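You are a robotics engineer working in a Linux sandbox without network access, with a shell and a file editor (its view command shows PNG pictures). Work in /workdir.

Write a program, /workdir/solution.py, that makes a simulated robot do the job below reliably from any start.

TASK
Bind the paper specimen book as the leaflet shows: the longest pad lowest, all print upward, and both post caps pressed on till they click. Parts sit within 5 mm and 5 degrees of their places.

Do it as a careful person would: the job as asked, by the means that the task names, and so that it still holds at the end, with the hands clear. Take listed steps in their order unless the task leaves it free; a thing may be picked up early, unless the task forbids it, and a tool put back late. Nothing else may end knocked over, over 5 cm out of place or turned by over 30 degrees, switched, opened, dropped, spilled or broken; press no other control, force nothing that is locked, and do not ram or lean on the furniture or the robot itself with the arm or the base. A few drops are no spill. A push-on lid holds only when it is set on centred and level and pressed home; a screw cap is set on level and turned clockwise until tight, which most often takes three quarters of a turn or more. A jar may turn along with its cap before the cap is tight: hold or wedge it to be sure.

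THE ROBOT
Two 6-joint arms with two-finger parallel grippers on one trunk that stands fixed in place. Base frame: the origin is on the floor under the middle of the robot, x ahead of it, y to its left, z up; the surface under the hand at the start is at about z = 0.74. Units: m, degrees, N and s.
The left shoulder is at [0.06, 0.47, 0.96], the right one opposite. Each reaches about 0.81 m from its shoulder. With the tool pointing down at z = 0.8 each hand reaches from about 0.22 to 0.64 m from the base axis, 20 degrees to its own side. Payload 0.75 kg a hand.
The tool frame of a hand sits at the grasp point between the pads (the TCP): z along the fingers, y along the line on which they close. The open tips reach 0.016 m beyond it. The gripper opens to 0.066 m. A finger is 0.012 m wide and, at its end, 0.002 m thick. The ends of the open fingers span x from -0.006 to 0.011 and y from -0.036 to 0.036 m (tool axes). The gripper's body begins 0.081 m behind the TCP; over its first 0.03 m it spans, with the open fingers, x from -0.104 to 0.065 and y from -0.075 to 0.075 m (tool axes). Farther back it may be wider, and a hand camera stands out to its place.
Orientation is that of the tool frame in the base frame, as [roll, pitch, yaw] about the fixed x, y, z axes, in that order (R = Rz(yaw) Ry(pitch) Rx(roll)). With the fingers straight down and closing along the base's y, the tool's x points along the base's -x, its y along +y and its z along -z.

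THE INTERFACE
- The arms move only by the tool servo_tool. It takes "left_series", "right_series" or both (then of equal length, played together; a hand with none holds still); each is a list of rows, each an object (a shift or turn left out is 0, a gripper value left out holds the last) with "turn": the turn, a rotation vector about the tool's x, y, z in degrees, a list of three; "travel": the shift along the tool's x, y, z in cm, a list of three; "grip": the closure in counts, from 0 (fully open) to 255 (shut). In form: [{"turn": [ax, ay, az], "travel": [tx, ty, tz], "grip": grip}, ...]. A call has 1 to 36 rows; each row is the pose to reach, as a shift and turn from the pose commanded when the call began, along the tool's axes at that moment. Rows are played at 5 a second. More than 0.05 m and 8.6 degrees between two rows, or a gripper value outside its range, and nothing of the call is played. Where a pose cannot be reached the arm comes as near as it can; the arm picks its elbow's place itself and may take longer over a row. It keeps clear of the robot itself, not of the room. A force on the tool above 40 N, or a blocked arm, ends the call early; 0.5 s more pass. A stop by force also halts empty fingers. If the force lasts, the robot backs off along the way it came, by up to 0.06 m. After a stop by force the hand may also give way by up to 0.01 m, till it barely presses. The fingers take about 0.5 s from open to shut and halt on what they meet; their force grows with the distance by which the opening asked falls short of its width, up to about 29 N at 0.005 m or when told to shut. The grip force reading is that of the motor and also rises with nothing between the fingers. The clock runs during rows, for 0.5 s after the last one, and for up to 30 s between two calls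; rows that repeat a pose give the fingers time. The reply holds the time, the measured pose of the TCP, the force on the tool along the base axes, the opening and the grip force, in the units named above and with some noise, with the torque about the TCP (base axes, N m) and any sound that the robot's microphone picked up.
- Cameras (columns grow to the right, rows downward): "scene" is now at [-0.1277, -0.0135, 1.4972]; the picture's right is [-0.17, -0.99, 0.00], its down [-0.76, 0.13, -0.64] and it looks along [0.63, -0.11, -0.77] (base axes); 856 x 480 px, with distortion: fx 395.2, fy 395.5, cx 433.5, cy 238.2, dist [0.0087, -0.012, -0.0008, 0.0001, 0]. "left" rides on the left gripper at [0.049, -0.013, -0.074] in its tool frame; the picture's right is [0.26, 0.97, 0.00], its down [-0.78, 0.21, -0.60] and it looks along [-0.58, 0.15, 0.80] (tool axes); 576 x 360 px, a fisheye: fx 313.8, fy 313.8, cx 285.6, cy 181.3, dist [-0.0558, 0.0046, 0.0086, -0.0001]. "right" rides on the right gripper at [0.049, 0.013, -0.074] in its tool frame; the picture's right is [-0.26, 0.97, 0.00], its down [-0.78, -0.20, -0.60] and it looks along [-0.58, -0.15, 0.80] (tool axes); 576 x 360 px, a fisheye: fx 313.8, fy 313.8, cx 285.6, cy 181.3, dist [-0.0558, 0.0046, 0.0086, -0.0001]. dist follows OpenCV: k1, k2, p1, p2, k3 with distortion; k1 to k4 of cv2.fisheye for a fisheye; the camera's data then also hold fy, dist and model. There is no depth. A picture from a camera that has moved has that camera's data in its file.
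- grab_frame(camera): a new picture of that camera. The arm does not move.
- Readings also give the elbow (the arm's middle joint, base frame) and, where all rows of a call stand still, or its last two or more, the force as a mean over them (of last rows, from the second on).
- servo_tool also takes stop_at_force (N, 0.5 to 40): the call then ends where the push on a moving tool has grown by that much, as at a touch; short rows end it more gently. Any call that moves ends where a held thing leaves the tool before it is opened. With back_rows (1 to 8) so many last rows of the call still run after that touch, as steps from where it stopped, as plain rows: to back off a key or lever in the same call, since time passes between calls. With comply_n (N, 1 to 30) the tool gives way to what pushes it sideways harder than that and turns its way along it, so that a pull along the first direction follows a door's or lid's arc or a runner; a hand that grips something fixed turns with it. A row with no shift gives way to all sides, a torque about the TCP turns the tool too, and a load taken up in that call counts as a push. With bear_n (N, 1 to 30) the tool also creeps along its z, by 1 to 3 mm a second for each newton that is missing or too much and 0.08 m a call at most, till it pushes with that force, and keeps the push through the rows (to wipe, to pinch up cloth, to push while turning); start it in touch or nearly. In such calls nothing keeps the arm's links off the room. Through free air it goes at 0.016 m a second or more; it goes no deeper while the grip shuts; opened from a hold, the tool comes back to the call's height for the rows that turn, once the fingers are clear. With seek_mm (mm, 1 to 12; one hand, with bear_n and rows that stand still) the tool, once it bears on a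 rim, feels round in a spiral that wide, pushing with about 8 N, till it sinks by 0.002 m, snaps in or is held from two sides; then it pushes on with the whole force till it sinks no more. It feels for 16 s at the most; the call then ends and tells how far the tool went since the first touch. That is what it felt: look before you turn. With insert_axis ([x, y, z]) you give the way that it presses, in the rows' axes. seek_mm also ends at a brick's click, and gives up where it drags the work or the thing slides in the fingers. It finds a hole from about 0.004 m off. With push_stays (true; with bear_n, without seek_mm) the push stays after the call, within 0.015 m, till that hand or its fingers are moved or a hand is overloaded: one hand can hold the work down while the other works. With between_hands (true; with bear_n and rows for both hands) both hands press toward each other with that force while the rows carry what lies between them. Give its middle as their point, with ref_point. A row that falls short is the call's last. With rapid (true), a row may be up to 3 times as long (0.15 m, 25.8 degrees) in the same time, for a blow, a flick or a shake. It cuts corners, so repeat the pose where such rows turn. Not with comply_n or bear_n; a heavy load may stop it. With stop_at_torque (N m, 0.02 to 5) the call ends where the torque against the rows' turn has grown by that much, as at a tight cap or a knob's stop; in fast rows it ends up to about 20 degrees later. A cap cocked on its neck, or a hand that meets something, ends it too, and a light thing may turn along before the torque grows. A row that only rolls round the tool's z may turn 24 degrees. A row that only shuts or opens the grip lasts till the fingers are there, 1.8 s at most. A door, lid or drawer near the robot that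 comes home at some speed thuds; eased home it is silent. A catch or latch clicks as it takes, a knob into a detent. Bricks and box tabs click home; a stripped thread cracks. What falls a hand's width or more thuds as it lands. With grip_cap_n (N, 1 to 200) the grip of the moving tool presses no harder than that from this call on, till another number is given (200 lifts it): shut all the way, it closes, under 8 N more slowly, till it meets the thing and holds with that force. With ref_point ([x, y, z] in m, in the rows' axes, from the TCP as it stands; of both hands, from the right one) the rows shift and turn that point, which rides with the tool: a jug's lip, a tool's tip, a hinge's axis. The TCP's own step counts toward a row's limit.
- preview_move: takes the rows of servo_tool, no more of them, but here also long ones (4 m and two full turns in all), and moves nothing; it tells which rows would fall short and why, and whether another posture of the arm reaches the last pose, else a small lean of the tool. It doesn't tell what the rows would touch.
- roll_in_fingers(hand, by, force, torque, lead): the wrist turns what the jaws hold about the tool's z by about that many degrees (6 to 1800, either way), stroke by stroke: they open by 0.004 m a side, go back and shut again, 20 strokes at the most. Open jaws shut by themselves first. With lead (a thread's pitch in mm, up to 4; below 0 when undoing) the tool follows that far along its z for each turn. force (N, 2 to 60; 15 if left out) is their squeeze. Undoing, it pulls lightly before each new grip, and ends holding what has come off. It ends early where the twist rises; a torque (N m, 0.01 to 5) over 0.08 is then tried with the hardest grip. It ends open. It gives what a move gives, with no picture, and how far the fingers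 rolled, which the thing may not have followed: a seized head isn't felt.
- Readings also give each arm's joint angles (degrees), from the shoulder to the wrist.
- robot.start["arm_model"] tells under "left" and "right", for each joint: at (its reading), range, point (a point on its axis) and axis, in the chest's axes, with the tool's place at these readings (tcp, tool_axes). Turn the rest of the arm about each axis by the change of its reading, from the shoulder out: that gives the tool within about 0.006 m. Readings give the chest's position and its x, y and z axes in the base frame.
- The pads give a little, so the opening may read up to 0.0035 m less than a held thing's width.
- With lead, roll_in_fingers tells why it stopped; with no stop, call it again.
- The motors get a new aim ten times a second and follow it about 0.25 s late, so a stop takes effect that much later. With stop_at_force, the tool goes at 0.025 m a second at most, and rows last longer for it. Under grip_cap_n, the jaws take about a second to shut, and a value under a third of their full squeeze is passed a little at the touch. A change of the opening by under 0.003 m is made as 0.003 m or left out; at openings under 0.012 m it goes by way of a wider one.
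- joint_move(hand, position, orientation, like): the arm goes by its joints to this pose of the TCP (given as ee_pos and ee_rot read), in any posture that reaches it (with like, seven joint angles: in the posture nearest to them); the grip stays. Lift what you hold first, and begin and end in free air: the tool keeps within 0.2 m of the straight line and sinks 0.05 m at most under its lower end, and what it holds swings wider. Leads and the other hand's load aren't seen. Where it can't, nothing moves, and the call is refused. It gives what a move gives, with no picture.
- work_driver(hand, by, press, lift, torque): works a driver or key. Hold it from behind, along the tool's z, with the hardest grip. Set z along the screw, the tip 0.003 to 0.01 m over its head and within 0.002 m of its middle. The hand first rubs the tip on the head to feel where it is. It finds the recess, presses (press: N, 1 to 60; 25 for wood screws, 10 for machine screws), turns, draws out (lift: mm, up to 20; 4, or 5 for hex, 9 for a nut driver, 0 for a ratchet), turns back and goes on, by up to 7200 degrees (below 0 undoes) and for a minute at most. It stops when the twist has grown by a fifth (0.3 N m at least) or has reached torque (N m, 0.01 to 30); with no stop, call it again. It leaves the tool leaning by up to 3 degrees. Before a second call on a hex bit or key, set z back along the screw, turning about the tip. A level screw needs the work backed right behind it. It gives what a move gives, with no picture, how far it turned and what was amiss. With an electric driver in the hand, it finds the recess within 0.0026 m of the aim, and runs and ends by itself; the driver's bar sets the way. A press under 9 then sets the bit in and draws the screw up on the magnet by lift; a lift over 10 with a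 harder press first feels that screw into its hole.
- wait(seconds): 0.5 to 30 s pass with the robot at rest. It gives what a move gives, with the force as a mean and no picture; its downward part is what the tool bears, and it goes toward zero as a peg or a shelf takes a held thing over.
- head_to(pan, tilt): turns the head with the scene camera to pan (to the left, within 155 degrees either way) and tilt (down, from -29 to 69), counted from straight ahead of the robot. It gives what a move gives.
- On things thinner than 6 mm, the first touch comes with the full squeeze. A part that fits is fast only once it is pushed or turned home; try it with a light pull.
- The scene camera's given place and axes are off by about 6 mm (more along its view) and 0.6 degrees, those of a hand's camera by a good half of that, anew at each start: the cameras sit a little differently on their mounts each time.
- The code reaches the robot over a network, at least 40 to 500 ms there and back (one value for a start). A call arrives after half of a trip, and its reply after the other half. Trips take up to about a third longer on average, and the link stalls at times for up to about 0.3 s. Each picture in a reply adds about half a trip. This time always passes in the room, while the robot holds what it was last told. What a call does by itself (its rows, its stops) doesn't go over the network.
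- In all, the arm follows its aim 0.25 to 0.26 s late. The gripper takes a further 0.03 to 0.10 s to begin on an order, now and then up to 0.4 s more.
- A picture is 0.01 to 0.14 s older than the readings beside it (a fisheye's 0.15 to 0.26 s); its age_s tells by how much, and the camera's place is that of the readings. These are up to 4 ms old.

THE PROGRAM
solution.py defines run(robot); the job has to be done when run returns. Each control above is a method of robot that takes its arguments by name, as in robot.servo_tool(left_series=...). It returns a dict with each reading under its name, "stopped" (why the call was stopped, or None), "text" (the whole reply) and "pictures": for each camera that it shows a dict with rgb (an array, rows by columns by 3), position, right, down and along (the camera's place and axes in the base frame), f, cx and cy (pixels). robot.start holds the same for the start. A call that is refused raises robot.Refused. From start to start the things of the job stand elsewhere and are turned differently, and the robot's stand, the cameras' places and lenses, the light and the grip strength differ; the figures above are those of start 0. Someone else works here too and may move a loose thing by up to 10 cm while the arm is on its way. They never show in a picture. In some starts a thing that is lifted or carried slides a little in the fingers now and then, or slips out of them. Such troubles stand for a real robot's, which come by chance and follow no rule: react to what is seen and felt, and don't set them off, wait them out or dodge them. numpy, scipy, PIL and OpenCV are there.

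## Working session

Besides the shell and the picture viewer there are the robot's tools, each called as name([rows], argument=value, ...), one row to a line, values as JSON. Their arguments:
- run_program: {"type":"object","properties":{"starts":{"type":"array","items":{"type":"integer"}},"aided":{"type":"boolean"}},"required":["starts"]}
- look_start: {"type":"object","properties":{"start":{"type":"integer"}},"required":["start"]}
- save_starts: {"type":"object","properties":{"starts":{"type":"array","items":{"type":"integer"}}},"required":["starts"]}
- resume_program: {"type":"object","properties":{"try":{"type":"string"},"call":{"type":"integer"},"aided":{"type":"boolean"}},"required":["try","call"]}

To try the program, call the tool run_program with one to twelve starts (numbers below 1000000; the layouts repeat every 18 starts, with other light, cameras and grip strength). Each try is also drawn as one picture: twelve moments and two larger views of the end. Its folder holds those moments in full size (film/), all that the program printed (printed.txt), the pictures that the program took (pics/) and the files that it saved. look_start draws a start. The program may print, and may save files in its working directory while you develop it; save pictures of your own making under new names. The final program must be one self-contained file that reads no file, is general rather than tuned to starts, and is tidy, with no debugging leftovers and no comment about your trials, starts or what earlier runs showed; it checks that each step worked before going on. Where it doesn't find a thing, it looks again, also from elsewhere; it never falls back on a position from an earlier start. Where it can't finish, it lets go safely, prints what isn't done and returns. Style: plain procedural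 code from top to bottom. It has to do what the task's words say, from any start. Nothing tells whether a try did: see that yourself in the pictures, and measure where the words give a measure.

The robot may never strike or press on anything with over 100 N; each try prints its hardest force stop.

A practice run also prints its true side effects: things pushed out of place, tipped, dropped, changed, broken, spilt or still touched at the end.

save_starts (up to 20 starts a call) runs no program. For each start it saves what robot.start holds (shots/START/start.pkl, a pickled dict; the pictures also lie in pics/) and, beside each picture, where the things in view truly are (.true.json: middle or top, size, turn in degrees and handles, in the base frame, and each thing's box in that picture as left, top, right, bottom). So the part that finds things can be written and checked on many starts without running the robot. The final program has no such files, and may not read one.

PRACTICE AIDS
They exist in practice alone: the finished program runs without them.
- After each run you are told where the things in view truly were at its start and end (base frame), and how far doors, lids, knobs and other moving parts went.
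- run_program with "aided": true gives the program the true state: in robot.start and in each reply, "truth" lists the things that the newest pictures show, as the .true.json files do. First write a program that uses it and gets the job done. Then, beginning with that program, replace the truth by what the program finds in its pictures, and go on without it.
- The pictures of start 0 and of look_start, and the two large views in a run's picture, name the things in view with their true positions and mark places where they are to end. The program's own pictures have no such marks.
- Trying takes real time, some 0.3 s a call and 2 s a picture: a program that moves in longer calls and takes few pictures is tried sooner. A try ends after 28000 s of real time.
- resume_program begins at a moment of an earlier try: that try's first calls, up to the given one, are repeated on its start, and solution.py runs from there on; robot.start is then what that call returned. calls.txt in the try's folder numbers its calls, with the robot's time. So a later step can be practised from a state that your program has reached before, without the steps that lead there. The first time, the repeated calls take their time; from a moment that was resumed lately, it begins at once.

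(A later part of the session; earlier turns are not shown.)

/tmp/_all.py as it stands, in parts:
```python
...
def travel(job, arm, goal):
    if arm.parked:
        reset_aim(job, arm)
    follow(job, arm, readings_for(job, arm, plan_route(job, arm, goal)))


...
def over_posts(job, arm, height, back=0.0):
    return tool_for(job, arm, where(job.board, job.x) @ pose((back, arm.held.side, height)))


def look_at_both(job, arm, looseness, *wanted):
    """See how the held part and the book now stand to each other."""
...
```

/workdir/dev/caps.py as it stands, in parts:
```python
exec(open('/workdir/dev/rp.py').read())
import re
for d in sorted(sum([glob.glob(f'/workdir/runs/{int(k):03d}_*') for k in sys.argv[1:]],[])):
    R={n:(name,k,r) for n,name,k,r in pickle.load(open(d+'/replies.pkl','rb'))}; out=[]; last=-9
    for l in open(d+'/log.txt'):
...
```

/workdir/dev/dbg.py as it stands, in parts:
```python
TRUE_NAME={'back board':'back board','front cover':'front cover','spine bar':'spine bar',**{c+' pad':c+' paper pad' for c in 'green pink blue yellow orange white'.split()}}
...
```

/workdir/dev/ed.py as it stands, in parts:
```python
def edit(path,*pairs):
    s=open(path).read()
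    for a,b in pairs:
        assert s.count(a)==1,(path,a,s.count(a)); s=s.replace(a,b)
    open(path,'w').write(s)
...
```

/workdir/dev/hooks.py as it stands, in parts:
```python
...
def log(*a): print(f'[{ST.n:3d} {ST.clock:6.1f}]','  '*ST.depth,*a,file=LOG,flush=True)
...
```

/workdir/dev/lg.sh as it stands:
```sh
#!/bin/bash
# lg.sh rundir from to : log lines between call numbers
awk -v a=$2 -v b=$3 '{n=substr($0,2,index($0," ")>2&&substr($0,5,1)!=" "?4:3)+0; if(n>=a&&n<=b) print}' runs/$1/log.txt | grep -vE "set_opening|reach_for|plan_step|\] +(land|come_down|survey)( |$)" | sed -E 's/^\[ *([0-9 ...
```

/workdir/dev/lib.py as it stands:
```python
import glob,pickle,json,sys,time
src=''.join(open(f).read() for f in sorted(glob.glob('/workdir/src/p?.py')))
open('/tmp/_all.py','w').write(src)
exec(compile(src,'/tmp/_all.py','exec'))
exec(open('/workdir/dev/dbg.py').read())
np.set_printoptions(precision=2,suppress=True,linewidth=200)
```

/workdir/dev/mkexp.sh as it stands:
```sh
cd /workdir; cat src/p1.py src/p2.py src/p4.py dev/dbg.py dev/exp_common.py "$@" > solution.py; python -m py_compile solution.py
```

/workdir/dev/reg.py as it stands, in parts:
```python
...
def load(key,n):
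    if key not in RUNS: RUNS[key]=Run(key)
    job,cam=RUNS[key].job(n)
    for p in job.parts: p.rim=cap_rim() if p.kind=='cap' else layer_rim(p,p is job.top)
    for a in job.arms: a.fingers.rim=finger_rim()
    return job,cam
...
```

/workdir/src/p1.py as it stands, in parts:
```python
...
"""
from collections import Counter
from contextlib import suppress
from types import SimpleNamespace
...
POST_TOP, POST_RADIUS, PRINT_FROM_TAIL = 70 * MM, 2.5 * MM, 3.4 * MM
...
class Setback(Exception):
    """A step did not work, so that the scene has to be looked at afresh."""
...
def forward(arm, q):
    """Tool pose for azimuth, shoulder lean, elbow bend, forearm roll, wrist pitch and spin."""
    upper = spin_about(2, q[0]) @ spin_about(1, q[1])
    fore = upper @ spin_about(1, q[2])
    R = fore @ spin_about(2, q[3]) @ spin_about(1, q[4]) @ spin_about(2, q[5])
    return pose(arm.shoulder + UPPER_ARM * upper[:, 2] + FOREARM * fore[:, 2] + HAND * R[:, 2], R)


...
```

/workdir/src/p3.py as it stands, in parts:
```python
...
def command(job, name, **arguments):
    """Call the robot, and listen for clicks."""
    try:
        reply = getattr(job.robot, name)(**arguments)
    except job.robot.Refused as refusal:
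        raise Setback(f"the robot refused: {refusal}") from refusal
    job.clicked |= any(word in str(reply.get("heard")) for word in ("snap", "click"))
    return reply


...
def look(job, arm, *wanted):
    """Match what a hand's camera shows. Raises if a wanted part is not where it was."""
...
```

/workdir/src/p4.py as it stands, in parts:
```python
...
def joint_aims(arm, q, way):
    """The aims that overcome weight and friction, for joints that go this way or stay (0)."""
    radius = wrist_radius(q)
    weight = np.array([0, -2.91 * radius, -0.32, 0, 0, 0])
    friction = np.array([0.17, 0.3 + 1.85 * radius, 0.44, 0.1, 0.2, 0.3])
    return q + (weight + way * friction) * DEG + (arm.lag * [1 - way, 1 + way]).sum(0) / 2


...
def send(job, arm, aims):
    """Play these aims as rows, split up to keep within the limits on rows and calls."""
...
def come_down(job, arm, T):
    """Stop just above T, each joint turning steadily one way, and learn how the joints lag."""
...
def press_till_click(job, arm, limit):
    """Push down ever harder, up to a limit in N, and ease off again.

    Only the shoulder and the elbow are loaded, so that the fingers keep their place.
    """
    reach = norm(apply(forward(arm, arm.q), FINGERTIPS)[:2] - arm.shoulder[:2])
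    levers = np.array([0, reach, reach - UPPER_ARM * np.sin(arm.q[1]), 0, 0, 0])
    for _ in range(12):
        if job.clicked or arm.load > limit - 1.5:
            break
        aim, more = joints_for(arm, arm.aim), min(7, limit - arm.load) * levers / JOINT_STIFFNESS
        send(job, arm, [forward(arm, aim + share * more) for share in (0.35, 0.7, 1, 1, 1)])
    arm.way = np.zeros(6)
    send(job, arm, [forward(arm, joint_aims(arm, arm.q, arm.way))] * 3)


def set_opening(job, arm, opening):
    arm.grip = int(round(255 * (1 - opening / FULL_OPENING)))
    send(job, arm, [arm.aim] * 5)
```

```bash
cd /workdir && cat dev/rp.py dev/hooks.py dev/askew.py dev/mk.sh; cat > /tmp/c.py <<'E'
exec(open('/workdir/dev/rp.py').read())
for s in (112,113,114,116,130):
    R=pickle.load(open(f'/workdir/runs/025_start{s}/replies.pkl','rb'))
    last=[r for n,name,k,r in R if r.get('truth') and any(t['name']=='post cap' for t in r['truth'])][-1]
    print(s,[ {k:v for k,v in t.items() if k not in('box','size','name')} for t in last['truth'] if t['name']=='post cap'])
E
python /tmp/c.py
```

```text
exec(open('/workdir/dev/lib.py').read())
import zlib,io,os
class Up(pickle.Unpickler):
    def find_class(s,m,n): return Record if n=='SimpleNamespace' else super().find_class(m,n)
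class Run:
    def __init__(s,k):
        k=str(k); s.dir=glob.glob(f'/workdir/runs/{int(k.split(":")[0]):03d}_'+('start'+k.split(':')[1] if ':' in k else '*'))[0]; s.snap={}; f=open(s.dir+'/snap.pkl','rb')
        files=[p for p in sorted(glob.glob(s.dir+'/pics/*.png'),key=lambda p:int(os.path.basename(p).split('_')[0])) if not os.path.basename(p).startswith('000_')]
        try: s.replies={n:(name,k,r) for n,name,k,r in pickle.load(open(s.dir+'/replies.pkl','rb'))}
        except Exception: s.replies={}
        for p in files:
            try: n,tag,more,z=pickle.load(f)
            except EOFError: break
            assert more['camera'] in p,(p,more); s.snap[n+1]=(more['camera'],z,p)
    def picture(s,n):
        p=s.snap[n][2]; d=json.load(open(p[:-3]+'json')); d['rgb']=cv2.imread(p)[...,::-1].copy(); return d
    def truth(s,n): return s.replies[n][2].get('truth')
    def job(s,n):
        """job just before picture n; its robot returns that picture"""
        job=Record(**Up(io.BytesIO(zlib.decompress(s.snap[n][1]))).load()); pic=s.picture(n); cam=s.snap[n][0]
        job.robot=Record(grab_frame=lambda camera:{'pictures':{cam:pic}},Refused=KeyError); job.clicked=False; job.board.binder=getattr(job.board,'binder',None)
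        for p in job.parts: p.rim=cap_rim() if p.kind=='cap' else layer_rim(p,p is job.top)
        for a in job.arms: a.fingers.rim=finger_rim(); a.fingers.bound=False
        return job,(job.head if cam=='scene' else [a for a in job.arms if a.name==cam][0].camera)
def six(T): return np.round(as_six(T)/spread(1,1),1)
class Fake:
    """replays the recorded replies, loosely following the order of calls"""
    class Refused(Exception): pass
    def __init__(s,run,n): s.run=run; s.n=n-1; s.last=None
    def grab_frame(s,camera):
        s.n=min(k for k in s.run.snap if k>s.n); assert s.run.snap[s.n][0]==camera,(s.n,camera)
        s.last=s.run.replies[s.n][2]; return {**s.last,'pictures':{camera:s.run.picture(s.n)}}
    def servo_tool(s,**k):
        shut=[v for a,v in k.items() if 'series' in a][0][0]['grip']
        grip=lambda n:[v for a,v in s.run.replies[n][1].items() if 'series' in a][0][0]['grip']
        n=s.n+1
        while n in s.run.replies and s.run.replies[n][0]!='grab_frame':
            if s.run.replies[n][0]=='servo_tool' and grip(n)==shut: 
                if s.run.replies[s.n][0]=='servo_tool' and grip(s.n)==shut and n>s.n+1: break
                s.n=n; break
            if s.run.replies[n][0]=='servo_tool' and s.run.replies[s.n][0]=='servo_tool' and grip(s.n)==shut: break
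            n+=1
        return s.run.replies[s.n][2]
    def joint_move(s,**k):
        if s.run.replies[s.n+1][0]=='joint_move': s.n+=1
        return s.run.replies[s.n][2]
def err_of(job,part,truth):
    ts=[t for t in truth or [] if t['name']==TRUE_NAME.get(part.name,'post cap')]
    if not ts: return None
    T=where(part,job.x); c=apply(T,(part.low+part.high)/2); t=min(ts,key=lambda t:norm(np.array(t['centre'])[:2]-c[:2]))
    return (c-t['centre'])/MM

# ======== dev hooks
import pickle, zlib, time, traceback, os
np.set_printoptions(precision=2,suppress=True,linewidth=220)
LOG=open('log.txt','w'); ST=Record(n=0,clock=0,truth=None,depth=0,fits=[],view=None,replies=[]); SNAP=open('snap.pkl','wb')
def log(*a): print(f'[{ST.n:3d} {ST.clock:6.1f}]','  '*ST.depth,*a,file=LOG,flush=True)
def six(T): return np.round(as_six(T)/spread(1,1),1)
def xyy(T): return f'({T[0,3]:.3f},{T[1,3]:.3f},{T[2,3]:.4f},{yaw_of(T)/DEG:.0f})'
class Proxy:
    def __init__(s,r): s.r=r; s.start=r.start; s.Refused=r.Refused
    def __getattr__(s,name):
        def call(**k):
            ST.n+=1
            try: r=getattr(s.r,name)(**k)
            except s.Refused as e: log('REFUSED',name,e); raise
            if name!='grab_frame': ST.last=r
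            ST.clock=r.get('clock',ST.clock)
            if r.get('truth') is not None and name=='grab_frame': ST.truth=r['truth']
            ST.replies.append((ST.n,name,k,{a:b for a,b in r.items() if a!='pictures'}))
            t=r.get('text',''); extra=[l for l in t.split('\n') if l.strip() and not l.startswith(('left','right','clock','chest','head pan','stops so'))]
            if any(w in t.lower() for w in ('heard','click','thud','sound','short','stopp','slid','left the','crack','block')): log('TEXT',' | '.join(extra)[:300])
            return r
        return call
import io
class Pk(pickle.Pickler):
    def reducer_override(s,o): return (SimpleNamespace,(),o.__dict__) if type(o) is Record else NotImplemented
def dumps(o): b=io.BytesIO(); Pk(b).dump(o); return b.getvalue()
def snapshot(job,tag,**more):
    d={k:v for k,v in vars(job).items() if k!='robot'}
    pickle.dump((ST.n,tag,more,zlib.compress(dumps(d),1)),SNAP); SNAP.flush()
def short(a):
    if isinstance(a,Record): return getattr(a,'name',None) or str(tuple(round(float(k),3) if isinstance(k,float) else k for k in getattr(a,'key',())))
    if isinstance(a,np.ndarray) and a.shape==(4,4): return xyy(a)
    return str(round(a,4) if isinstance(a,float) else a)[:30]
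def traced(name,after=None):
    f=globals()[name]
    def g(job,*a,**k):
        log(name,*[short(v) for v in a]); ST.depth+=1; t=time.process_time()
        try:
            r=f(job,*a,**k)
            if after: after(job,r,*a,**k)
            return r
        except Setback as e:
            if not hasattr(e,'said'): e.said=1; log('SETBACK',e)
            raise
        finally: ST.depth-=1
    globals()[name]=g
def truth_of(job,part):
    ts=[t for t in ST.truth or [] if t['name']==TRUE_NAME.get(part.name,'post cap')]
    if not ts: return ''
    T=where(part,job.x); c=apply(T,(part.low+part.high)/2); t=min(ts,key=lambda t:norm(np.array(t['centre'])[:2]-c[:2]))
    d=(c-t['centre'])/MM
    if part.kind=='board': d[2]=(T[2,3]-t['foot_top_z'][0])/MM
    return f" err{np.round(d,1)} yaw{(yaw_of(T)/DEG-t['yaw']+180)%360-180:.0f} ttilt{t['tilt']}"
_tp=take_picture
def take_picture(job,camera):
    snapshot(job,'pic',camera=camera.parent.name if camera.parent else 'scene')
    ST.view=_tp(job,camera); ST.fits=[]; return ST.view
_mb=match_body
def match_body(job,view,body,**k):
    f=_mb(job,view,body,**k); ST.fits.append((body,f)); return f
_look=look
def look(job,arm,*wanted):
    try: return _look(job,arm,*wanted)
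    finally:
        cv2.imwrite(f'd{ST.n:03d}.jpg',drawn(job,ST.view,[f for _,f in ST.fits if f],1.5),[1,85])
        log('look',' '.join(('*' if b in wanted else '')+b.name.split()[0][:5]+':'+('--' if f is None else '/'.join('.' if np.isnan(support(f,*k)) else f'{support(f,*k)*9.49:.0f}' for k in ([SIDE],[HEAD],[TAIL,PRINT],[HOLE],[POST]))) for b,f in ST.fits),
            *[truth_of(job,p) for p in wanted])
        if arm.held:
            g=inv(where(arm,job.x)@pose(FINGERTIPS,pointing_down(0)))@where(arm.held,job.x)
            log('     held',six(g),'in book',six(in_book(job,arm.held)) if norm(in_book(job,arm.held)[:3,3])<.13 else '')
_send=send
def send(job,arm,aims):
    o=getattr(ST,'pushing',0)
    try: _send(job,arm,aims)
    finally:
        if VERBOSE or o or abs(ST.last[arm.name+'_contact_force'][2])>10: log('  .',len(aims),xyy(where(arm,job.x)@pose(FINGERTIPS)),'F',ST.last[arm.name+'_contact_force'],'op',arm.opening,o or '')
VERBOSE=False
_ptc=press_till_click
def press_till_click(job,arm,limit):
    ST.pushing=f'push{limit}'
    try: _ptc(job,arm,limit)
    finally: ST.pushing=0
def after_survey(job,r):
    cv2.imwrite(f'd{ST.n:03d}.jpg',drawn(job,ST.view,[],1.5),[1,85])
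    log('found',' '.join(p.name.split()[0][:5]+(':?' if not p.known else truth_of(job,p).split(' ttilt')[0].replace(' err','')) for p in job.parts if not p.bound or p is job.board))
def after_land(job,r,arm,T,spot,within,beyond=0): log('landed',np.round((apply(where(arm,job.x),spot)-apply(T,spot))/MM,1),'rot',six(inv(T)@where(arm,job.x))[3:],'F',ST.last[arm.name+'_contact_force'])
def after_open(job,r,arm,o): log('opening',arm.opening,ST.last[arm.name+'_finger_force'])
def after_plan(job,r): log('PLAN',*[short(v) for v in r])
def after_cal(job,r,arm): log('cal',job.x[arm.slot[:9]]/DEG,np.sqrt(np.diag(job.P)[arm.slot[:9]])/DEG)
for n,a in dict(survey=after_survey,plan_step=after_plan,calibrate=after_cal,search=None,take=None,put_down=None,drag=None,thread=None,fit_cap=None,press_home=None,view_book=None,match_anew=None,recover=None,land=after_land,set_opening=after_open,come_down=None,reach_for=None).items(): traced(n,a)
_run=run
def run(robot):
    try: _run(Proxy(robot))
    except Exception: log(traceback.format_exc()); raise
    finally: log('END cpu',round(time.process_time())); pickle.dump(ST.replies,open('replies.pkl','wb'))

# dev test: let the first pad fall partly on a neighbour, then go on
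_thread=thread; _std=still_to_do
def thread(job,arm):
    if getattr(job,'did',0) or arm.held.name!='pink pad': return _thread(job,arm)
    job.did=1; p=arm.held; rng=np.random.default_rng(int(abs(job.robot.start['left_ee_pos'][0])*1e4)); best=None
    others=[o for o in job.parts if not o.bound and o is not p and o.kind=='pad']
    H=obstacles(job,[p]+others); H2=obstacles(job,[p])
    places=lying(rng.uniform((0.28,-0.5,-np.pi),(0.58,0.5,np.pi),(200000,3))); F=footprint(p,0,(18,7))
    places=places[(on_map(H.fingers,apply(places,footprint(p,.01,(12,4))))==0).all(1)]
    share=(on_map(H2.fingers,apply(places,F))>0).mean(1); places=places[(share>.25)&(share<.45)]
    places=places[leeway(readings_for(job,arm,raised(places@arm.hold.tool,.02)))>8]
    T=places[np.argmin(norm(apply(places-where(p,job.x),F),axis=2).max(1))]
    travel(job,arm,raised(T@arm.hold.tool,.022)); let_go(job,arm); assume(job,p,T,LYING); p.known=False; log('DROPPED',xyy(T))
    raise Setback('test drop')
def still_to_do(job): return [] if job.parts[4].bound else _std(job)
#!/bin/bash
# mk.sh [extra files]: solution with dev hooks
cd /workdir; cat src/p?.py dev/dbg.py dev/hooks.py "$@" > solution.py; python -m py_compile solution.py && echo ok
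112 [{'centre': [0.387, -0.304, 0.81], 'yaw': 48.0, 'tilt': 0, 'foot_top_z': [0.804, 0.816]}, {'centre': [0.375, -0.272, 0.811], 'yaw': -163.0, 'tilt': 0, 'foot_top_z': [0.805, 0.817]}]
113 [{'centre': [0.52, -0.289, 0.81], 'yaw': -50.0, 'tilt': 0, 'foot_top_z': [0.804, 0.816]}, {'centre': [0.554, -0.285, 0.81], 'yaw': 26.0, 'tilt': 0, 'foot_top_z': [0.804, 0.816]}]
114 [{'centre': [0.358, 0.213, 0.81], 'yaw': -52.0, 'tilt': 0, 'foot_top_z': [0.804, 0.816]}, {'centre': [0.391, 0.221, 0.81], 'yaw': 75.0, 'tilt': 0, 'foot_top_z': [0.804, 0.816]}]
116 [{'centre': [0.473, -0.291, 0.81], 'yaw': 129.0, 'tilt': 0, 'foot_top_z': [0.804, 0.816]}, {'centre': [0.439, -0.291, 0.81], 'yaw': 22.0, 'tilt': 0, 'foot_top_z': [0.804, 0.816]}]
130 [{'centre': [0.383, -0.305, 0.81], 'yaw': 58.0, 'tilt': 0, 'foot_top_z': [0.804, 0.816]}, {'centre': [0.371, -0.273, 0.81], 'yaw': 90.0, 'tilt': 0, 'foot_top_z': [0.804, 0.816]}]
```

```bash
cd /workdir && cat > /tmp/c.py <<'E'
exec(open('/workdir/dev/rp.py').read())
for s in (112,113,115,116,125,128,130):
    R=pickle.load(open(f'/workdir/runs/025_start{s}/replies.pkl','rb')); out=[];prev=None
    for n,name,k,r in R:
        if r.get('heard'): out.append(f"{n}:{r['heard']}")
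        if r.get('truth'):
            z=[(t['foot_top_z'][0],t['tilt']) for t in r['truth'] if t['name']=='post cap' and 0.79<t['foot_top_z'][0]<0.8095]
            if z and z!=prev: out.append(f'{n}:{z}'); prev=z
    print(s,*out)
E
python /tmp/c.py; dev/lg.sh 025_start112 300 500 | tail -42 | cut -c1-140
```

```text
112 356:[(0.806, 1)] 359:[(0.805, 1)] 361:snap 361:[(0.804, 1)] 362:[(0.804, 0)] 394:[(0.804, 0), (0.809, 4)] 397:[(0.804, 0), (0.808, 8)] 398:[(0.804, 0), (0.807, 12)] 400:[(0.804, 0)] 406:[(0.804, 0), (0.805, 5)] 407:[(0.804, 0), (0.805, 4)] 410:[(0.804, 0), (0.805, 1)] 411:[(0.804, 0), (0.805, 0)] 412:[(0.804, 0), (0.805, 1)] 413:snap 413:[(0.804, 1), (0.804, 1)] 414:pop 414:[(0.804, 0), (0.805, 1)] 415:[(0.804, 0), (0.805, 0)]
113 336:[(0.806, 1)] 339:[(0.805, 1)] 340:[(0.805, 0)] 341:snap 341:[(0.804, 1)] 343:[(0.804, 0)] 368:[(0.808, 0), (0.804, 0)] 369:[(0.805, 1), (0.804, 0)] 372:[(0.805, 0), (0.804, 0)] 373:[(0.805, 0), (0.805, 2)] 374:[(0.805, 1), (0.804, 1)] 375:[(0.805, 1), (0.804, 0)] 376:[(0.805, 0), (0.804, 0)] 392:snap 392:[(0.804, 1), (0.804, 1)] 393:[(0.804, 0), (0.804, 0)]
115 334:[(0.806, 1)] 336:[(0.805, 1)] 337:[(0.805, 0)] 338:[(0.805, 1)] 339:[(0.805, 0)] 354:[(0.805, 1)] 355:[(0.805, 0)] 356:[(0.805, 1)] 357:snap 357:[(0.803, 3)] 358:[(0.803, 0)] 359:[(0.804, 0)] 387:[(0.804, 0), (0.806, 0)] 389:[(0.804, 0), (0.805, 0)] 391:[(0.804, 0), (0.805, 1)] 394:[(0.804, 0), (0.805, 0)] 409:snap 409:[(0.804, 0), (0.804, 0)]
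116 346:[(0.807, 1)] 347:[(0.806, 1)] 350:[(0.805, 1)] 351:[(0.805, 0)] 353:[(0.805, 1)] 355:[(0.805, 0)] 370:[(0.805, 1)] 371:snap 371:[(0.804, 0)] 400:[(0.804, 0), (0.808, 1)] 401:[(0.804, 0), (0.806, 1)] 403:[(0.804, 0), (0.805, 1)] 406:snap 406:[(0.804, 0), (0.804, 0)]
125 466:[(0.805, 1)] 469:[(0.805, 0)] 470:snap 470:[(0.804, 0)] 519:[(0.806, 0), (0.804, 0)] 520:[(0.805, 0), (0.804, 0)] 525:[(0.804, 1), (0.804, 0)] 526:[(0.806, 1), (0.804, 0)] 527:[(0.805, 0), (0.804, 0)] 542:[(0.804, 3), (0.804, 0)] 543:snap 543:[(0.804, 2), (0.804, 0)] 544:[(0.804, 0), (0.804, 0)]
128 500:[(0.807, 0)] 501:[(0.805, 0)] 505:snap 505:[(0.804, 0)] 555:[(0.806, 0), (0.804, 0)] 557:[(0.805, 0), (0.804, 0)] 560:[(0.805, 1), (0.804, 1)] 561:[(0.805, 0), (0.804, 0)] 579:snap 579:[(0.804, 1), (0.804, 0)] 580:[(0.804, 0), (0.804, 0)]
130 354:[(0.808, 0)] 355:[(0.807, 0)] 358:[(0.805, 1)] 359:[(0.805, 0)] 360:[(0.804, 3)] 361:[(0.805, 3)] 362:[(0.805, 0)] 378:[(0.805, 1)] 379:snap 379:[(0.804, 0)] 409:[(0.804, 0), (0.807, 1)] 410:[(0.804, 0), (0.806, 1)] 413:[(0.804, 0), (0.805, 1)] 419:[(0.804, 0), (0.805, 0)] 435:snap 435:[(0.804, 0), (0.804, 0)]
361 TEXT heard: snap
361 . 5 (0.389,-0.300,0.8069,-160) F [6.2, 3.1, 15.9] op 0.017 push22
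362 . 3 (0.389,-0.300,0.8070,-160) F [-5.8, -2.1, -1.9] op 0.017 push22
363 opening 0.03 0.0
365 opening 0.0659 0.0
367 found back[3.1 2.6 0.6] yaw1 secon[-3.4 3.7 0. ] yaw10
367 PLAN second cap right ('bind', 0, 180, 0) None
367 view_book right
370 look finge:9/./././. *front:9/./9/./. spine:9/9/9/9/. white:9/9/9/./. err[1. 1.6 0.2] yaw0 ttilt0
370 take right second cap ('bind', 0, 180, 0)
373 look finge:9/./././. *secon:7/./././. orang:8/./9/./. err[ 1.6 5.1 -0. ] yaw10 ttilt0
375 look finge:9/./././. *secon:7/./././. err[ 1.6 4.8 -0. ] yaw11 ttilt0
379 landed [ 0.8 -0.3 -1.3] rot [-0.4 -0.2 -0.2] F [-14.0, -13.8, 3.7]
382 opening 0.017 33.5
383 fit_cap right
386 look *secon:9/./././. *spine:9/5/9/9/. err[0.2 0.4 2.2] yaw-169 ttilt1 err[ 0.7 0.9 -0.1] yaw0 ttilt0
386 held [ 1.8 -0. -2.6 -0.2 -0.3 -0.3] in book [13.8 16.7 90.6 0.1 0.1 0.1]
388 look *secon:9/./././. spine:-- err[0.3 1. 2.8] yaw-169 ttilt0
388 held [ 1.9 -0.1 -2.6 -0.2 -0.4 -0.3] in book [ 1.5 17.5 75.2 0.2 -0.8 -0.2]
395 landed [1.2 0.2 1.1] rot [-0.3 -0.1 -0.5] F [-6.2, -4.4, 1.2]
396 look *secon:9/./././. spine:-- err[0.4 1. 1.4] yaw-169 ttilt4
396 held [ 1.9 -0. -2.7 -0.1 0.1 -0.3] in book [ 1.2 16.4 70.8 0.3 0.4 0.6]
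399 look *secon:9/./././. spine:-- err[0.7 0.7 0.9] yaw-171 ttilt12
399 held [ 1.8 -0.1 -3. -0.1 0.3 -0.3] in book [ 2.6 16.7 69.3 0.2 0.8 0.5]
402 look *secon:9/./././. *spine:9/6/9/9/. err[1. 1.8 1.7] yaw-171 ttilt11 err[ 0.8 1.1 -0.1] yaw0 ttilt0
402 held [ 1.6 -0.2 -2.9 -0.1 7.8 -0.3] in book [12.4 16.1 91.1 0. 7.2 0.4]
404 look *secon:8/./././. spine:./9/./9/. err[0.3 1.1 1.7] yaw-171 ttilt3
404 held [ 1.3 -0.1 -3. -0.1 9.6 -0.3] in book [ 1.2 17.4 75.1 0.1 1.6 0. ]
407 landed [-0.7 -0.7 -4. ] rot [ 0.1 2.5 -0.1] F [-1.5, -0.5, -1.0]
408 look *secon:9/./././. spine:./9/././. err[0.8 1.5 0.3] yaw-172 ttilt4
408 held [ 1.2 -0.1 -3. -0.1 10.3 -0.3] in book [-1.2 16.3 65.7 -0.1 3.1 -0.4]
409 . 5 (0.376,-0.270,0.8091,-160) F [1.9, 0.6, 4.0] op 0.017 push22
410 . 5 (0.375,-0.270,0.8087,-160) F [4.7, 3.4, 13.3] op 0.017 push22
411 . 5 (0.375,-0.270,0.8083,-160) F [1.4, 0.6, 17.4] op 0.0167 push22
412 . 5 (0.372,-0.272,0.8036,-160) F [0.6, 1.3, 16.9] op 0.0165 push22
413 TEXT heard: snap
413 . 5 (0.371,-0.272,0.8027,-160) F [7.2, 6.0, 24.4] op 0.0165 push22
414 TEXT heard: pop
414 . 3 (0.372,-0.272,0.8038,-160) F [-3.3, -0.9, -0.1] op 0.0165 push22
415 opening 0.0297 0.0
417 opening 0.0656 0.0
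418 END cpu 85
```

```bash
cd /workdir && cp -r src src_r25 && grep -h -o "heard: .*" runs/*/log.txt | sort | uniq -c; cat dev/ed.py; python - <<'E'
exec(open('/workdir/dev/ed.py').read())
edit('src/p3.py',('''    """Call the robot, and listen for clicks."""''','''    """Call the robot, and listen whether a cap snaps on, or pops off again."""'''),
('''    job.clicked |= any(word in str(reply.get("heard")) for word in ("snap", "click"))
''','''    for sound in re.findall("snap|click|pop", str(reply.get("heard"))):
        job.clicked = sound != "pop"
'''))
edit('src/p1.py',('from collections import Counter\n','import re\nfrom collections import Counter\n'))
edit('src/p4.py',('''    """Push down ever harder, up to a limit in N, and ease off again.

    Only the shoulder and the elbow are loaded, so that the fingers keep their place.
''','''    """Push down ever harder, up to a limit in N, and ease off again without springing back.

    Only the shoulder and the elbow are loaded, so that the fingers keep their place.
'''),('''    arm.way = np.zeros(6)
    send(job, arm, [forward(arm, joint_aims(arm, arm.q, arm.way))] * 3)''','''    arm.way = np.sign(levers)
    send(job, arm, [forward(arm, joint_aims(arm, arm.q, arm.way))] * 3)'''))
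E
cat > dev/fall.py <<'E'

# dev test: let one part go over the book, then stop after the next survey and a close look
_ep=enter_posts; _std=still_to_do; _sv=survey
PH=np.random.default_rng()
def enter_posts(job,arm):
    key=int(abs(job.robot.start['left_ee_pos'][0])*1e4)+int(abs(job.robot.start['right_ee_pos'][1])*1e4)
    name=['green pad','pink pad','blue pad','pink pad'][key%4]
    if getattr(job,'did',0) or arm.held.name!=name: return _ep(job,arm)
    job.did=1; phase='AB'[PH.integers(2)]
    travel(job,arm,over_posts(job,arm,POST_TOP+.02,.012)); look_at_both(job,arm,2,job.top)
    if phase=='B': come_down(job,arm,over_posts(job,arm,POST_TOP))
    set_opening(job,arm,0.058); log('DROPPED',name,phase); arm.opening=0
    look(job,arm); T={t['name']:t for t in ST.truth}; print('DROPPED',name,phase,T.get(TRUE_NAME[name]),T.get(TRUE_NAME['back board']))
    raise Setback('test drop')
def survey(job):
    _sv(job)
    if getattr(job,'did',0): job.did=2
def plan_step(job,_p=plan_step):
    if getattr(job,'did',0): raise Setback('end of test')
    return _p(job)
def search(job,part,_s=search):
    if getattr(job,'did',0): raise Setback('end of test')
    return _s(job,part)
def still_to_do(job): return [] if getattr(job,'did',0)==2 and job.arms[0].parked and (job.__dict__.setdefault('c',[]).append(1) or len(job.c)>1) else _std(job)
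E
dev/mk.sh dev/fall.py
```

```text
      1 heard: pop
    123 heard: snap
def edit(path,*pairs):
    s=open(path).read()
    for a,b in pairs:
        assert s.count(a)==1,(path,a,s.count(a)); s=s.replace(a,b)
    open(path,'w').write(s)
def between(path,a,b,new):
    s=open(path).read(); i=s.index(a); j=s.index(b,i) if b else len(s); open(path,'w').write(s[:i]+new+s[j:])
ok
```

run_program(starts=[0,1,2,3,4,5,6,7], aided=true)

```text
start 0: the program ran to its end; ended at 298 s after 138 calls; force stops 0; side effects: none; picture: runs/026_start0/film.png
truly, at the start (base frame, m): back board middle [0.436, -0.169, 0.775], turned 92.0 degrees; green paper pad middle [0.309, -0.407, 0.744], turned -83.0 degrees; pink paper pad middle [0.423, 0.098, 0.744], turned -119.0 degrees; blue paper pad middle [0.553, -0.182, 0.744], turned -85.0 degrees; yellow paper pad middle [0.541, 0.052, 0.744], turned 86.0 degrees; orange paper pad middle [0.305, 0.114, 0.744], turned -86.0 degrees; white paper pad middle [0.434, -0.365, 0.744], turned -91.0 degrees; front cover middle [0.315, -0.061, 0.753], turned -72.0 degrees; spine bar middle [0.354, -0.234, 0.744], turned -137.0 degrees; post cap middle [0.423, -0.446, 0.746], turned -64.0 degrees; post cap middle [0.567, -0.332, 0.746], turned -6.0 degrees; specimen book leaflet middle [0.744, -0.121, 0.873], turned -87.0 degrees
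truly, at the end (base frame, m): back board middle [0.434, -0.172, 0.775], turned 92.0 degrees; green paper pad middle [0.434, -0.174, 0.748], turned 93.0 degrees; pink paper pad middle [0.435, -0.183, 0.756], turned 92.0 degrees; blue paper pad middle [0.436, -0.177, 0.764], turned 89.0 degrees; yellow paper pad middle [0.541, 0.052, 0.744], turned 86.0 degrees; orange paper pad middle [0.305, 0.114, 0.744], turned -86.0 degrees; white paper pad middle [0.434, -0.365, 0.744], turned -91.0 degrees; front cover middle [0.315, -0.061, 0.753], turned -72.0 degrees; spine bar middle [0.354, -0.234, 0.744], turned -137.0 degrees; post cap middle [0.423, -0.446, 0.746], turned -64.0 degrees; post cap middle [0.567, -0.332, 0.746], turned -6.0 degrees; yellow tier card middle [0.378, 0.855, 0.781], turned -90.0 degrees; orange tier card middle [0.426, 0.855, 0.793], turned -90.0 degrees; red tier card middle [0.474, 0.855, 0.804], turned -90.0 degrees
DROPPED blue pad A {'name': 'blue paper pad', 'centre': [0.436, -0.177, 0.764], 'size': [0.162, 0.056, 0.008], 'yaw': 89.0, 'tilt': 0, 'foot_top_z': [0.76, 0.768]} {'name': 'back board', 'centre': [0.434, -0.172, 0.775], 'size': [0.204, 0.056, 0.07], 'yaw': 92.0, 'tilt': 0, 'foot_top_z': [0.74, 0.81]}
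Setback: test drop
Setback: end of test
Not in place: blue pad, yellow pad, orange pad, white pad, front cover, spine bar, first cap, second cap

start 1: the program ran to its end; ended at 314 s after 139 calls; force stops 0; side effects: none; picture: runs/026_start1/film.png
truly, at the start (base frame, m): back board middle [0.494, 0.115, 0.775], turned -89.0 degrees; green paper pad middle [0.367, -0.142, 0.744], turned -86.0 degrees; pink paper pad middle [0.497, 0.349, 0.744], turned -95.0 degrees; blue paper pad middle [0.663, -0.235, 0.744], turned -59.0 degrees; yellow paper pad middle [0.59, 0.201, 0.744], turned -86.0 degrees; orange paper pad middle [0.382, 0.386, 0.744], turned 44.0 degrees; white paper pad middle [0.504, -0.254, 0.744], turned -140.0 degrees; front cover middle [0.385, 0.094, 0.753], turned -116.0 degrees; spine bar middle [0.584, 0.053, 0.744], turned 158.0 degrees; post cap middle [0.446, -0.016, 0.746], turned 13.0 degrees; post cap middle [0.668, 0.243, 0.746], turned 136.0 degrees
truly, at the end (base frame, m): back board middle [0.493, 0.117, 0.775], turned -89.0 degrees; green paper pad middle [0.493, 0.119, 0.748], turned -89.0 degrees; pink paper pad middle [0.494, 0.113, 0.756], turned -89.0 degrees; blue paper pad middle [0.663, -0.235, 0.744], turned -59.0 degrees; yellow paper pad middle [0.59, 0.201, 0.744], turned -86.0 degrees; orange paper pad middle [0.382, 0.386, 0.744], turned 44.0 degrees; white paper pad middle [0.504, -0.254, 0.744], turned -140.0 degrees; front cover middle [0.385, 0.094, 0.753], turned -116.0 degrees; spine bar middle [0.396, 0.205, 0.744], turned -114.0 degrees; post cap middle [0.446, -0.016, 0.746], turned 13.0 degrees; post cap middle [0.668, 0.243, 0.746], turned 136.0 degrees
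Setback: the green pad is not where it was
DROPPED pink pad A {'name': 'pink paper pad', 'centre': [0.494, 0.113, 0.756], 'size': [0.181, 0.056, 0.008], 'yaw': -89.0, 'tilt': 0, 'foot_top_z': [0.752, 0.76]} {'name': 'back board', 'centre': [0.493, 0.117, 0.775], 'size': [0.204, 0.056, 0.07], 'yaw': -89.0, 'tilt': 0, 'foot_top_z': [0.74, 0.81]}
Setback: test drop
Setback: end of test
Not in place: pink pad, blue pad, yellow pad, orange pad, white pad, front cover, spine bar, first cap, second cap

start 2: the program ran to its end; ended at 367 s after 140 calls; force stops 0; side effects: none; picture: runs/026_start2/film.png
truly, at the start (base frame, m): back board middle [0.611, -0.099, 0.775], turned 121.0 degrees; green paper pad middle [0.434, -0.287, 0.744], turned 82.0 degrees; pink paper pad middle [0.542, 0.178, 0.744], turned -91.0 degrees; blue paper pad middle [0.662, -0.368, 0.744], turned 86.0 degrees; yellow paper pad middle [0.671, 0.187, 0.744], turned -144.0 degrees; orange paper pad middle [0.451, 0.201, 0.744], turned -84.0 degrees; white paper pad middle [0.544, -0.343, 0.744], turned -66.0 degrees; front cover middle [0.443, -0.063, 0.753], turned -94.0 degrees; spine bar middle [0.417, 0.052, 0.744], turned 119.0 degrees; post cap middle [0.483, -0.148, 0.746], turned -121.0 degrees; post cap middle [0.384, -0.148, 0.746], turned -66.0 degrees
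truly, at the end (base frame, m): back board middle [0.515, 0.394, 0.775], turned 93.0 degrees; green paper pad middle [0.514, 0.392, 0.748], turned 94.0 degrees; pink paper pad middle [0.512, 0.397, 0.756], turned 94.0 degrees; blue paper pad middle [0.662, -0.368, 0.744], turned 86.0 degrees; yellow paper pad middle [0.671, 0.187, 0.744], turned -144.0 degrees; orange paper pad middle [0.451, 0.201, 0.744], turned -84.0 degrees; white paper pad middle [0.544, -0.343, 0.744], turned -66.0 degrees; front cover middle [0.443, -0.063, 0.753], turned -94.0 degrees; spine bar middle [0.417, 0.052, 0.744], turned 119.0 degrees; post cap middle [0.483, -0.148, 0.746], turned -121.0 degrees; post cap middle [0.384, -0.148, 0.746], turned -66.0 degrees
DROPPED pink pad A {'name': 'pink paper pad', 'centre': [0.512, 0.397, 0.756], 'size': [0.181, 0.056, 0.008], 'yaw': 94.0, 'tilt': 0, 'foot_top_z': [0.752, 0.76]} {'name': 'back board', 'centre': [0.515, 0.394, 0.775], 'size': [0.204, 0.056, 0.07], 'yaw': 93.0, 'tilt': 0, 'foot_top_z': [0.74, 0.81]}
Setback: test drop
Setback: end of test
Not in place: pink pad, blue pad, yellow pad, orange pad, white pad, front cover, spine bar, first cap, second cap

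start 3: the program ran to its end; ended at 163 s after 74 calls; force stops 0; side effects: none; picture: runs/026_start3/film.png
truly, at the start (base frame, m): back board middle [0.484, 0.207, 0.775], turned -90.0 degrees; green paper pad middle [0.348, -0.09, 0.744], turned -112.0 degrees; pink paper pad middle [0.429, 0.471, 0.744], turned -89.0 degrees; blue paper pad middle [0.469, 0.002, 0.744], turned 100.0 degrees; yellow paper pad middle [0.554, 0.487, 0.744], turned -85.0 degrees; orange paper pad middle [0.325, 0.508, 0.744], turned -55.0 degrees; white paper pad middle [0.334, 0.109, 0.744], turned 93.0 degrees; front cover middle [0.32, 0.28, 0.753], turned -77.0 degrees; spine bar middle [0.529, -0.166, 0.744], turned -157.0 degrees; post cap middle [0.556, 0.232, 0.746], turned 90.0 degrees; post cap middle [0.389, 0.193, 0.746], turned -7.0 degrees
truly, at the end (base frame, m): back board middle [0.482, 0.208, 0.775], turned -89.0 degrees; green paper pad middle [0.481, 0.21, 0.748], turned -90.0 degrees; pink paper pad middle [0.482, 0.221, 0.794], turned -89.0 degrees; blue paper pad middle [0.469, 0.002, 0.744], turned 100.0 degrees; yellow paper pad middle [0.554, 0.487, 0.744], turned -85.0 degrees; orange paper pad middle [0.325, 0.508, 0.744], turned -55.0 degrees; white paper pad middle [0.334, 0.109, 0.744], turned 93.0 degrees; front cover middle [0.32, 0.28, 0.753], turned -77.0 degrees; spine bar middle [0.529, -0.166, 0.744], turned -157.0 degrees; post cap middle [0.556, 0.232, 0.746], turned 90.0 degrees; post cap middle [0.389, 0.193, 0.746], turned -7.0 degrees; cover rest middle [0.32, 0.28, 0.746], turned -77.0 degrees
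DROPPED pink pad B {'name': 'pink paper pad', 'centre': [0.482, 0.221, 0.794], 'size': [0.181, 0.056, 0.008], 'yaw': -89.0, 'tilt': 8, 'foot_top_z': [0.778, 0.81]} {'name': 'back board', 'centre': [0.482, 0.208, 0.775], 'size': [0.204, 0.056, 0.07], 'yaw': -89.0, 'tilt': 0, 'foot_top_z': [0.74, 0.81]}
Setback: test drop
Setback: end of test
Not in place: pink pad, blue pad, yellow pad, orange pad, white pad, front cover, spine bar, first cap, second cap

start 4: the program ran to its end; ended at 348 s after 144 calls; force stops 0; side effects: none; picture: runs/026_start4/film.png
truly, at the start (base frame, m): back board middle [0.47, -0.252, 0.775], turned 19.0 degrees; green paper pad middle [0.314, -0.567, 0.744], turned 13.0 degrees; pink paper pad middle [0.411, 0.032, 0.744], turned -98.0 degrees; blue paper pad middle [0.581, -0.489, 0.744], turned -176.0 degrees; yellow paper pad middle [0.539, 0.127, 0.744], turned -102.0 degrees; orange paper pad middle [0.288, 0.029, 0.744], turned 46.0 degrees; white paper pad middle [0.292, -0.43, 0.744], turned -45.0 degrees; front cover middle [0.306, -0.178, 0.753], turned -86.0 degrees; spine bar middle [0.42, -0.378, 0.744], turned 30.0 degrees; post cap middle [0.286, -0.261, 0.746], turned 77.0 degrees; post cap middle [0.465, -0.091, 0.746], turned -10.0 degrees
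truly, at the end (base frame, m): back board middle [0.466, -0.255, 0.775], turned 19.0 degrees; green paper pad middle [0.465, -0.256, 0.748], turned 18.0 degrees; pink paper pad middle [0.455, -0.258, 0.756], turned 19.0 degrees; blue paper pad middle [0.465, -0.25, 0.764], turned 17.0 degrees; yellow paper pad middle [0.539, 0.127, 0.744], turned -102.0 degrees; orange paper pad middle [0.288, 0.029, 0.744], turned 46.0 degrees; white paper pad middle [0.292, -0.43, 0.744], turned -45.0 degrees; front cover middle [0.306, -0.178, 0.753], turned -86.0 degrees; spine bar middle [0.42, -0.378, 0.744], turned 30.0 degrees; post cap middle [0.286, -0.261, 0.746], turned 77.0 degrees; post cap middle [0.465, -0.091, 0.746], turned -10.0 degrees; yellow tier card middle [0.328, 0.805, 0.781], turned -90.0 degrees; orange tier card middle [0.376, 0.805, 0.793], turned -90.0 degrees; red tier card middle [0.424, 0.805, 0.804], turned -90.0 degrees; header card middle [0.472, 0.805, 0.818], turned -90.0 degrees; grooved card holder middle [0.4, 0.805, 0.753], turned -90.0 degrees
DROPPED blue pad A {'name': 'blue paper pad', 'centre': [0.465, -0.25, 0.764], 'size': [0.162, 0.056, 0.008], 'yaw': 17.0, 'tilt': 0, 'foot_top_z': [0.76, 0.768]} {'name': 'back board', 'centre': [0.466, -0.255, 0.775], 'size': [0.204, 0.056, 0.07], 'yaw': 19.0, 'tilt': 0, 'foot_top_z': [0.74, 0.81]}
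Setback: test drop
Setback: end of test
Not in place: blue pad, yellow pad, orange pad, white pad, front cover, spine bar, first cap, second cap

start 5: the program ran to its end; ended at 237 s after 103 calls; force stops 0; side effects: none; picture: runs/026_start5/film.png
truly, at the start (base frame, m): back board middle [0.535, -0.193, 0.775], turned 102.0 degrees; green paper pad middle [0.338, -0.432, 0.744], turned -116.0 degrees; pink paper pad middle [0.399, 0.039, 0.744], turned -93.0 degrees; blue paper pad middle [0.551, -0.537, 0.744], turned -71.0 degrees; yellow paper pad middle [0.524, 0.064, 0.744], turned 157.0 degrees; orange paper pad middle [0.272, 0.001, 0.744], turned -35.0 degrees; white paper pad middle [0.431, -0.181, 0.744], turned -92.0 degrees; front cover middle [0.256, -0.206, 0.753], turned -97.0 degrees; spine bar middle [0.341, -0.274, 0.744], turned 104.0 degrees; post cap middle [0.318, -0.227, 0.746], turned -111.0 degrees; post cap middle [0.328, -0.164, 0.746], turned -18.0 degrees; specimen book leaflet middle [0.714, -0.157, 0.873], turned -90.0 degrees
truly, at the end (base frame, m): back board middle [0.533, -0.194, 0.775], turned 101.0 degrees; green paper pad middle [0.533, -0.196, 0.748], turned 101.0 degrees; pink paper pad middle [0.533, -0.19, 0.756], turned 101.0 degrees; blue paper pad middle [0.551, -0.537, 0.744], turned -71.0 degrees; yellow paper pad middle [0.524, 0.064, 0.744], turned 157.0 degrees; orange paper pad middle [0.272, 0.001, 0.744], turned -35.0 degrees; white paper pad middle [0.431, -0.181, 0.744], turned -92.0 degrees; front cover middle [0.256, -0.206, 0.753], turned -97.0 degrees; spine bar middle [0.341, -0.274, 0.744], turned 104.0 degrees; post cap middle [0.318, -0.227, 0.746],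 turned -111.0 degrees; post cap middle [0.328, -0.164, 0.746], turned -18.0 degrees; yellow tier card middle [0.328, 0.805, 0.781], turned -90.0 degrees; orange tier card middle [0.376, 0.805, 0.793], turned -90.0 degrees; red tier card middle [0.424, 0.805, 0.804], turned -90.0 degrees; header card middle [0.472, 0.805, 0.818], turned -90.0 degrees; grooved card holder middle [0.4, 0.805, 0.753], turned -90.0 degrees
Setback: the right arm was stopped: stopped in row 6 (right hand): the held thing left the tool; the commanded pose is now the measured one
DROPPED pink pad A {'name': 'pink paper pad', 'centre': [0.533, -0.19, 0.756], 'size': [0.181, 0.056, 0.008], 'yaw': 101.0, 'tilt': 0, 'foot_top_z': [0.752, 0.76]} {'name': 'back board', 'centre': [0.533, -0.194, 0.775], 'size': [0.204, 0.056, 0.07], 'yaw': 101.0, 'tilt': 0, 'foot_top_z': [0.74, 0.81]}
Setback: test drop
Setback: end of test
Not in place: pink pad, blue pad, yellow pad, orange pad, white pad, front cover, spine bar, first cap, second cap

start 6: the program ran to its end; ended at 143 s after 68 calls; force stops 0; side effects: none; picture: runs/026_start6/film.png
truly, at the start (base frame, m): back board middle [0.401, 0.119, 0.775], turned -78.0 degrees; green paper pad middle [0.294, -0.052, 0.744], turned -87.0 degrees; pink paper pad middle [0.387, 0.387, 0.744], turned -88.0 degrees; blue paper pad middle [0.47, -0.139, 0.744], turned -87.0 degrees; yellow paper pad middle [0.477, 0.323, 0.744], turned -90.0 degrees; orange paper pad middle [0.27, 0.51, 0.744], turned -79.0 degrees; white paper pad middle [0.39, -0.075, 0.744], turned -87.0 degrees; front cover middle [0.279, 0.205, 0.753], turned -86.0 degrees; spine bar middle [0.301, 0.364, 0.744], turned 133.0 degrees; post cap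 middle [0.297, -0.229, 0.746], turned 82.0 degrees; post cap middle [0.488, 0.121, 0.746], turned -108.0 degrees
truly, at the end (base frame, m): back board middle [0.401, 0.12, 0.775], turned -78.0 degrees; green paper pad middle [0.402, 0.122, 0.748], turned -78.0 degrees; pink paper pad middle [0.404, 0.109, 0.756], turned -78.0 degrees; blue paper pad middle [0.47, -0.139, 0.744], turned -87.0 degrees; yellow paper pad middle [0.477, 0.323, 0.744], turned -90.0 degrees; orange paper pad middle [0.27, 0.51, 0.744], turned -79.0 degrees; white paper pad middle [0.39, -0.075, 0.744], turned -87.0 degrees; front cover middle [0.279, 0.205, 0.753], turned -86.0 degrees; spine bar middle [0.301, 0.364, 0.744], turned 133.0 degrees; post cap middle [0.297, -0.229, 0.746], turned 82.0 degrees; post cap middle [0.488, 0.121, 0.746], turned -108.0 degrees
DROPPED pink pad A {'name': 'pink paper pad', 'centre': [0.404, 0.109, 0.756], 'size': [0.181, 0.056, 0.008], 'yaw': -78.0, 'tilt': 0, 'foot_top_z': [0.752, 0.76]} {'name': 'back board', 'centre': [0.401, 0.12, 0.775], 'size': [0.204, 0.056, 0.07], 'yaw': -78.0, 'tilt': 0, 'foot_top_z': [0.74, 0.81]}
Setback: test drop
Setback: end of test
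Not in place: pink pad, blue pad, yellow pad, orange pad, white pad, front cover, spine bar, first cap, second cap

start 7: the program ran to its end; ended at 401 s after 162 calls; force stops 0; side effects: none; picture: runs/026_start7/film.png
truly, at the start (base frame, m): back board middle [0.488, 0.106, 0.775], turned -86.0 degrees; green paper pad middle [0.336, -0.174, 0.744], turned -89.0 degrees; pink paper pad middle [0.485, 0.328, 0.744], turned 82.0 degrees; blue paper pad middle [0.43, -0.256, 0.744], turned -90.0 degrees; yellow paper pad middle [0.597, 0.258, 0.744], turned -83.0 degrees; orange paper pad middle [0.335, 0.361, 0.744], turned -50.0 degrees; white paper pad middle [0.46, -0.075, 0.744], turned -23.0 degrees; front cover middle [0.326, 0.143, 0.753], turned -113.0 degrees; spine bar middle [0.331, -0.011, 0.744], turned -110.0 degrees; post cap middle [0.575, 0.125, 0.746], turned 91.0 degrees; post cap middle [0.425, 0.132, 0.746], turned -29.0 degrees
truly, at the end (base frame, m): back board middle [0.488, 0.107, 0.775], turned -86.0 degrees; green paper pad middle [0.487, 0.109, 0.748], turned -86.0 degrees; pink paper pad middle [0.487, 0.118, 0.756], turned -86.0 degrees; blue paper pad middle [0.488, 0.111, 0.764], turned -87.0 degrees; yellow paper pad middle [0.597, 0.258, 0.744], turned -83.0 degrees; orange paper pad middle [0.335, 0.361, 0.744], turned -50.0 degrees; white paper pad middle [0.46, -0.075, 0.744], turned -23.0 degrees; front cover middle [0.326, 0.143, 0.753], turned -113.0 degrees; spine bar middle [0.331, -0.011, 0.744], turned -110.0 degrees; post cap middle [0.42, 0.184, 0.746], turned -136.0 degrees; post cap middle [0.425, 0.132, 0.746], turned -29.0 degrees
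DROPPED blue pad A {'name': 'blue paper pad', 'centre': [0.488, 0.111, 0.764], 'size': [0.162, 0.056, 0.008], 'yaw': -87.0, 'tilt': 0, 'foot_top_z': [0.76, 0.768]} {'name': 'back board', 'centre': [0.488, 0.107, 0.775], 'size': [0.204, 0.056, 0.07], 'yaw': -86.0, 'tilt': 0, 'foot_top_z': [0.74, 0.81]}
Setback: test drop
Setback: end of test
Not in place: blue pad, yellow pad, orange pad, white pad, front cover, spine bar, first cap, second cap
```

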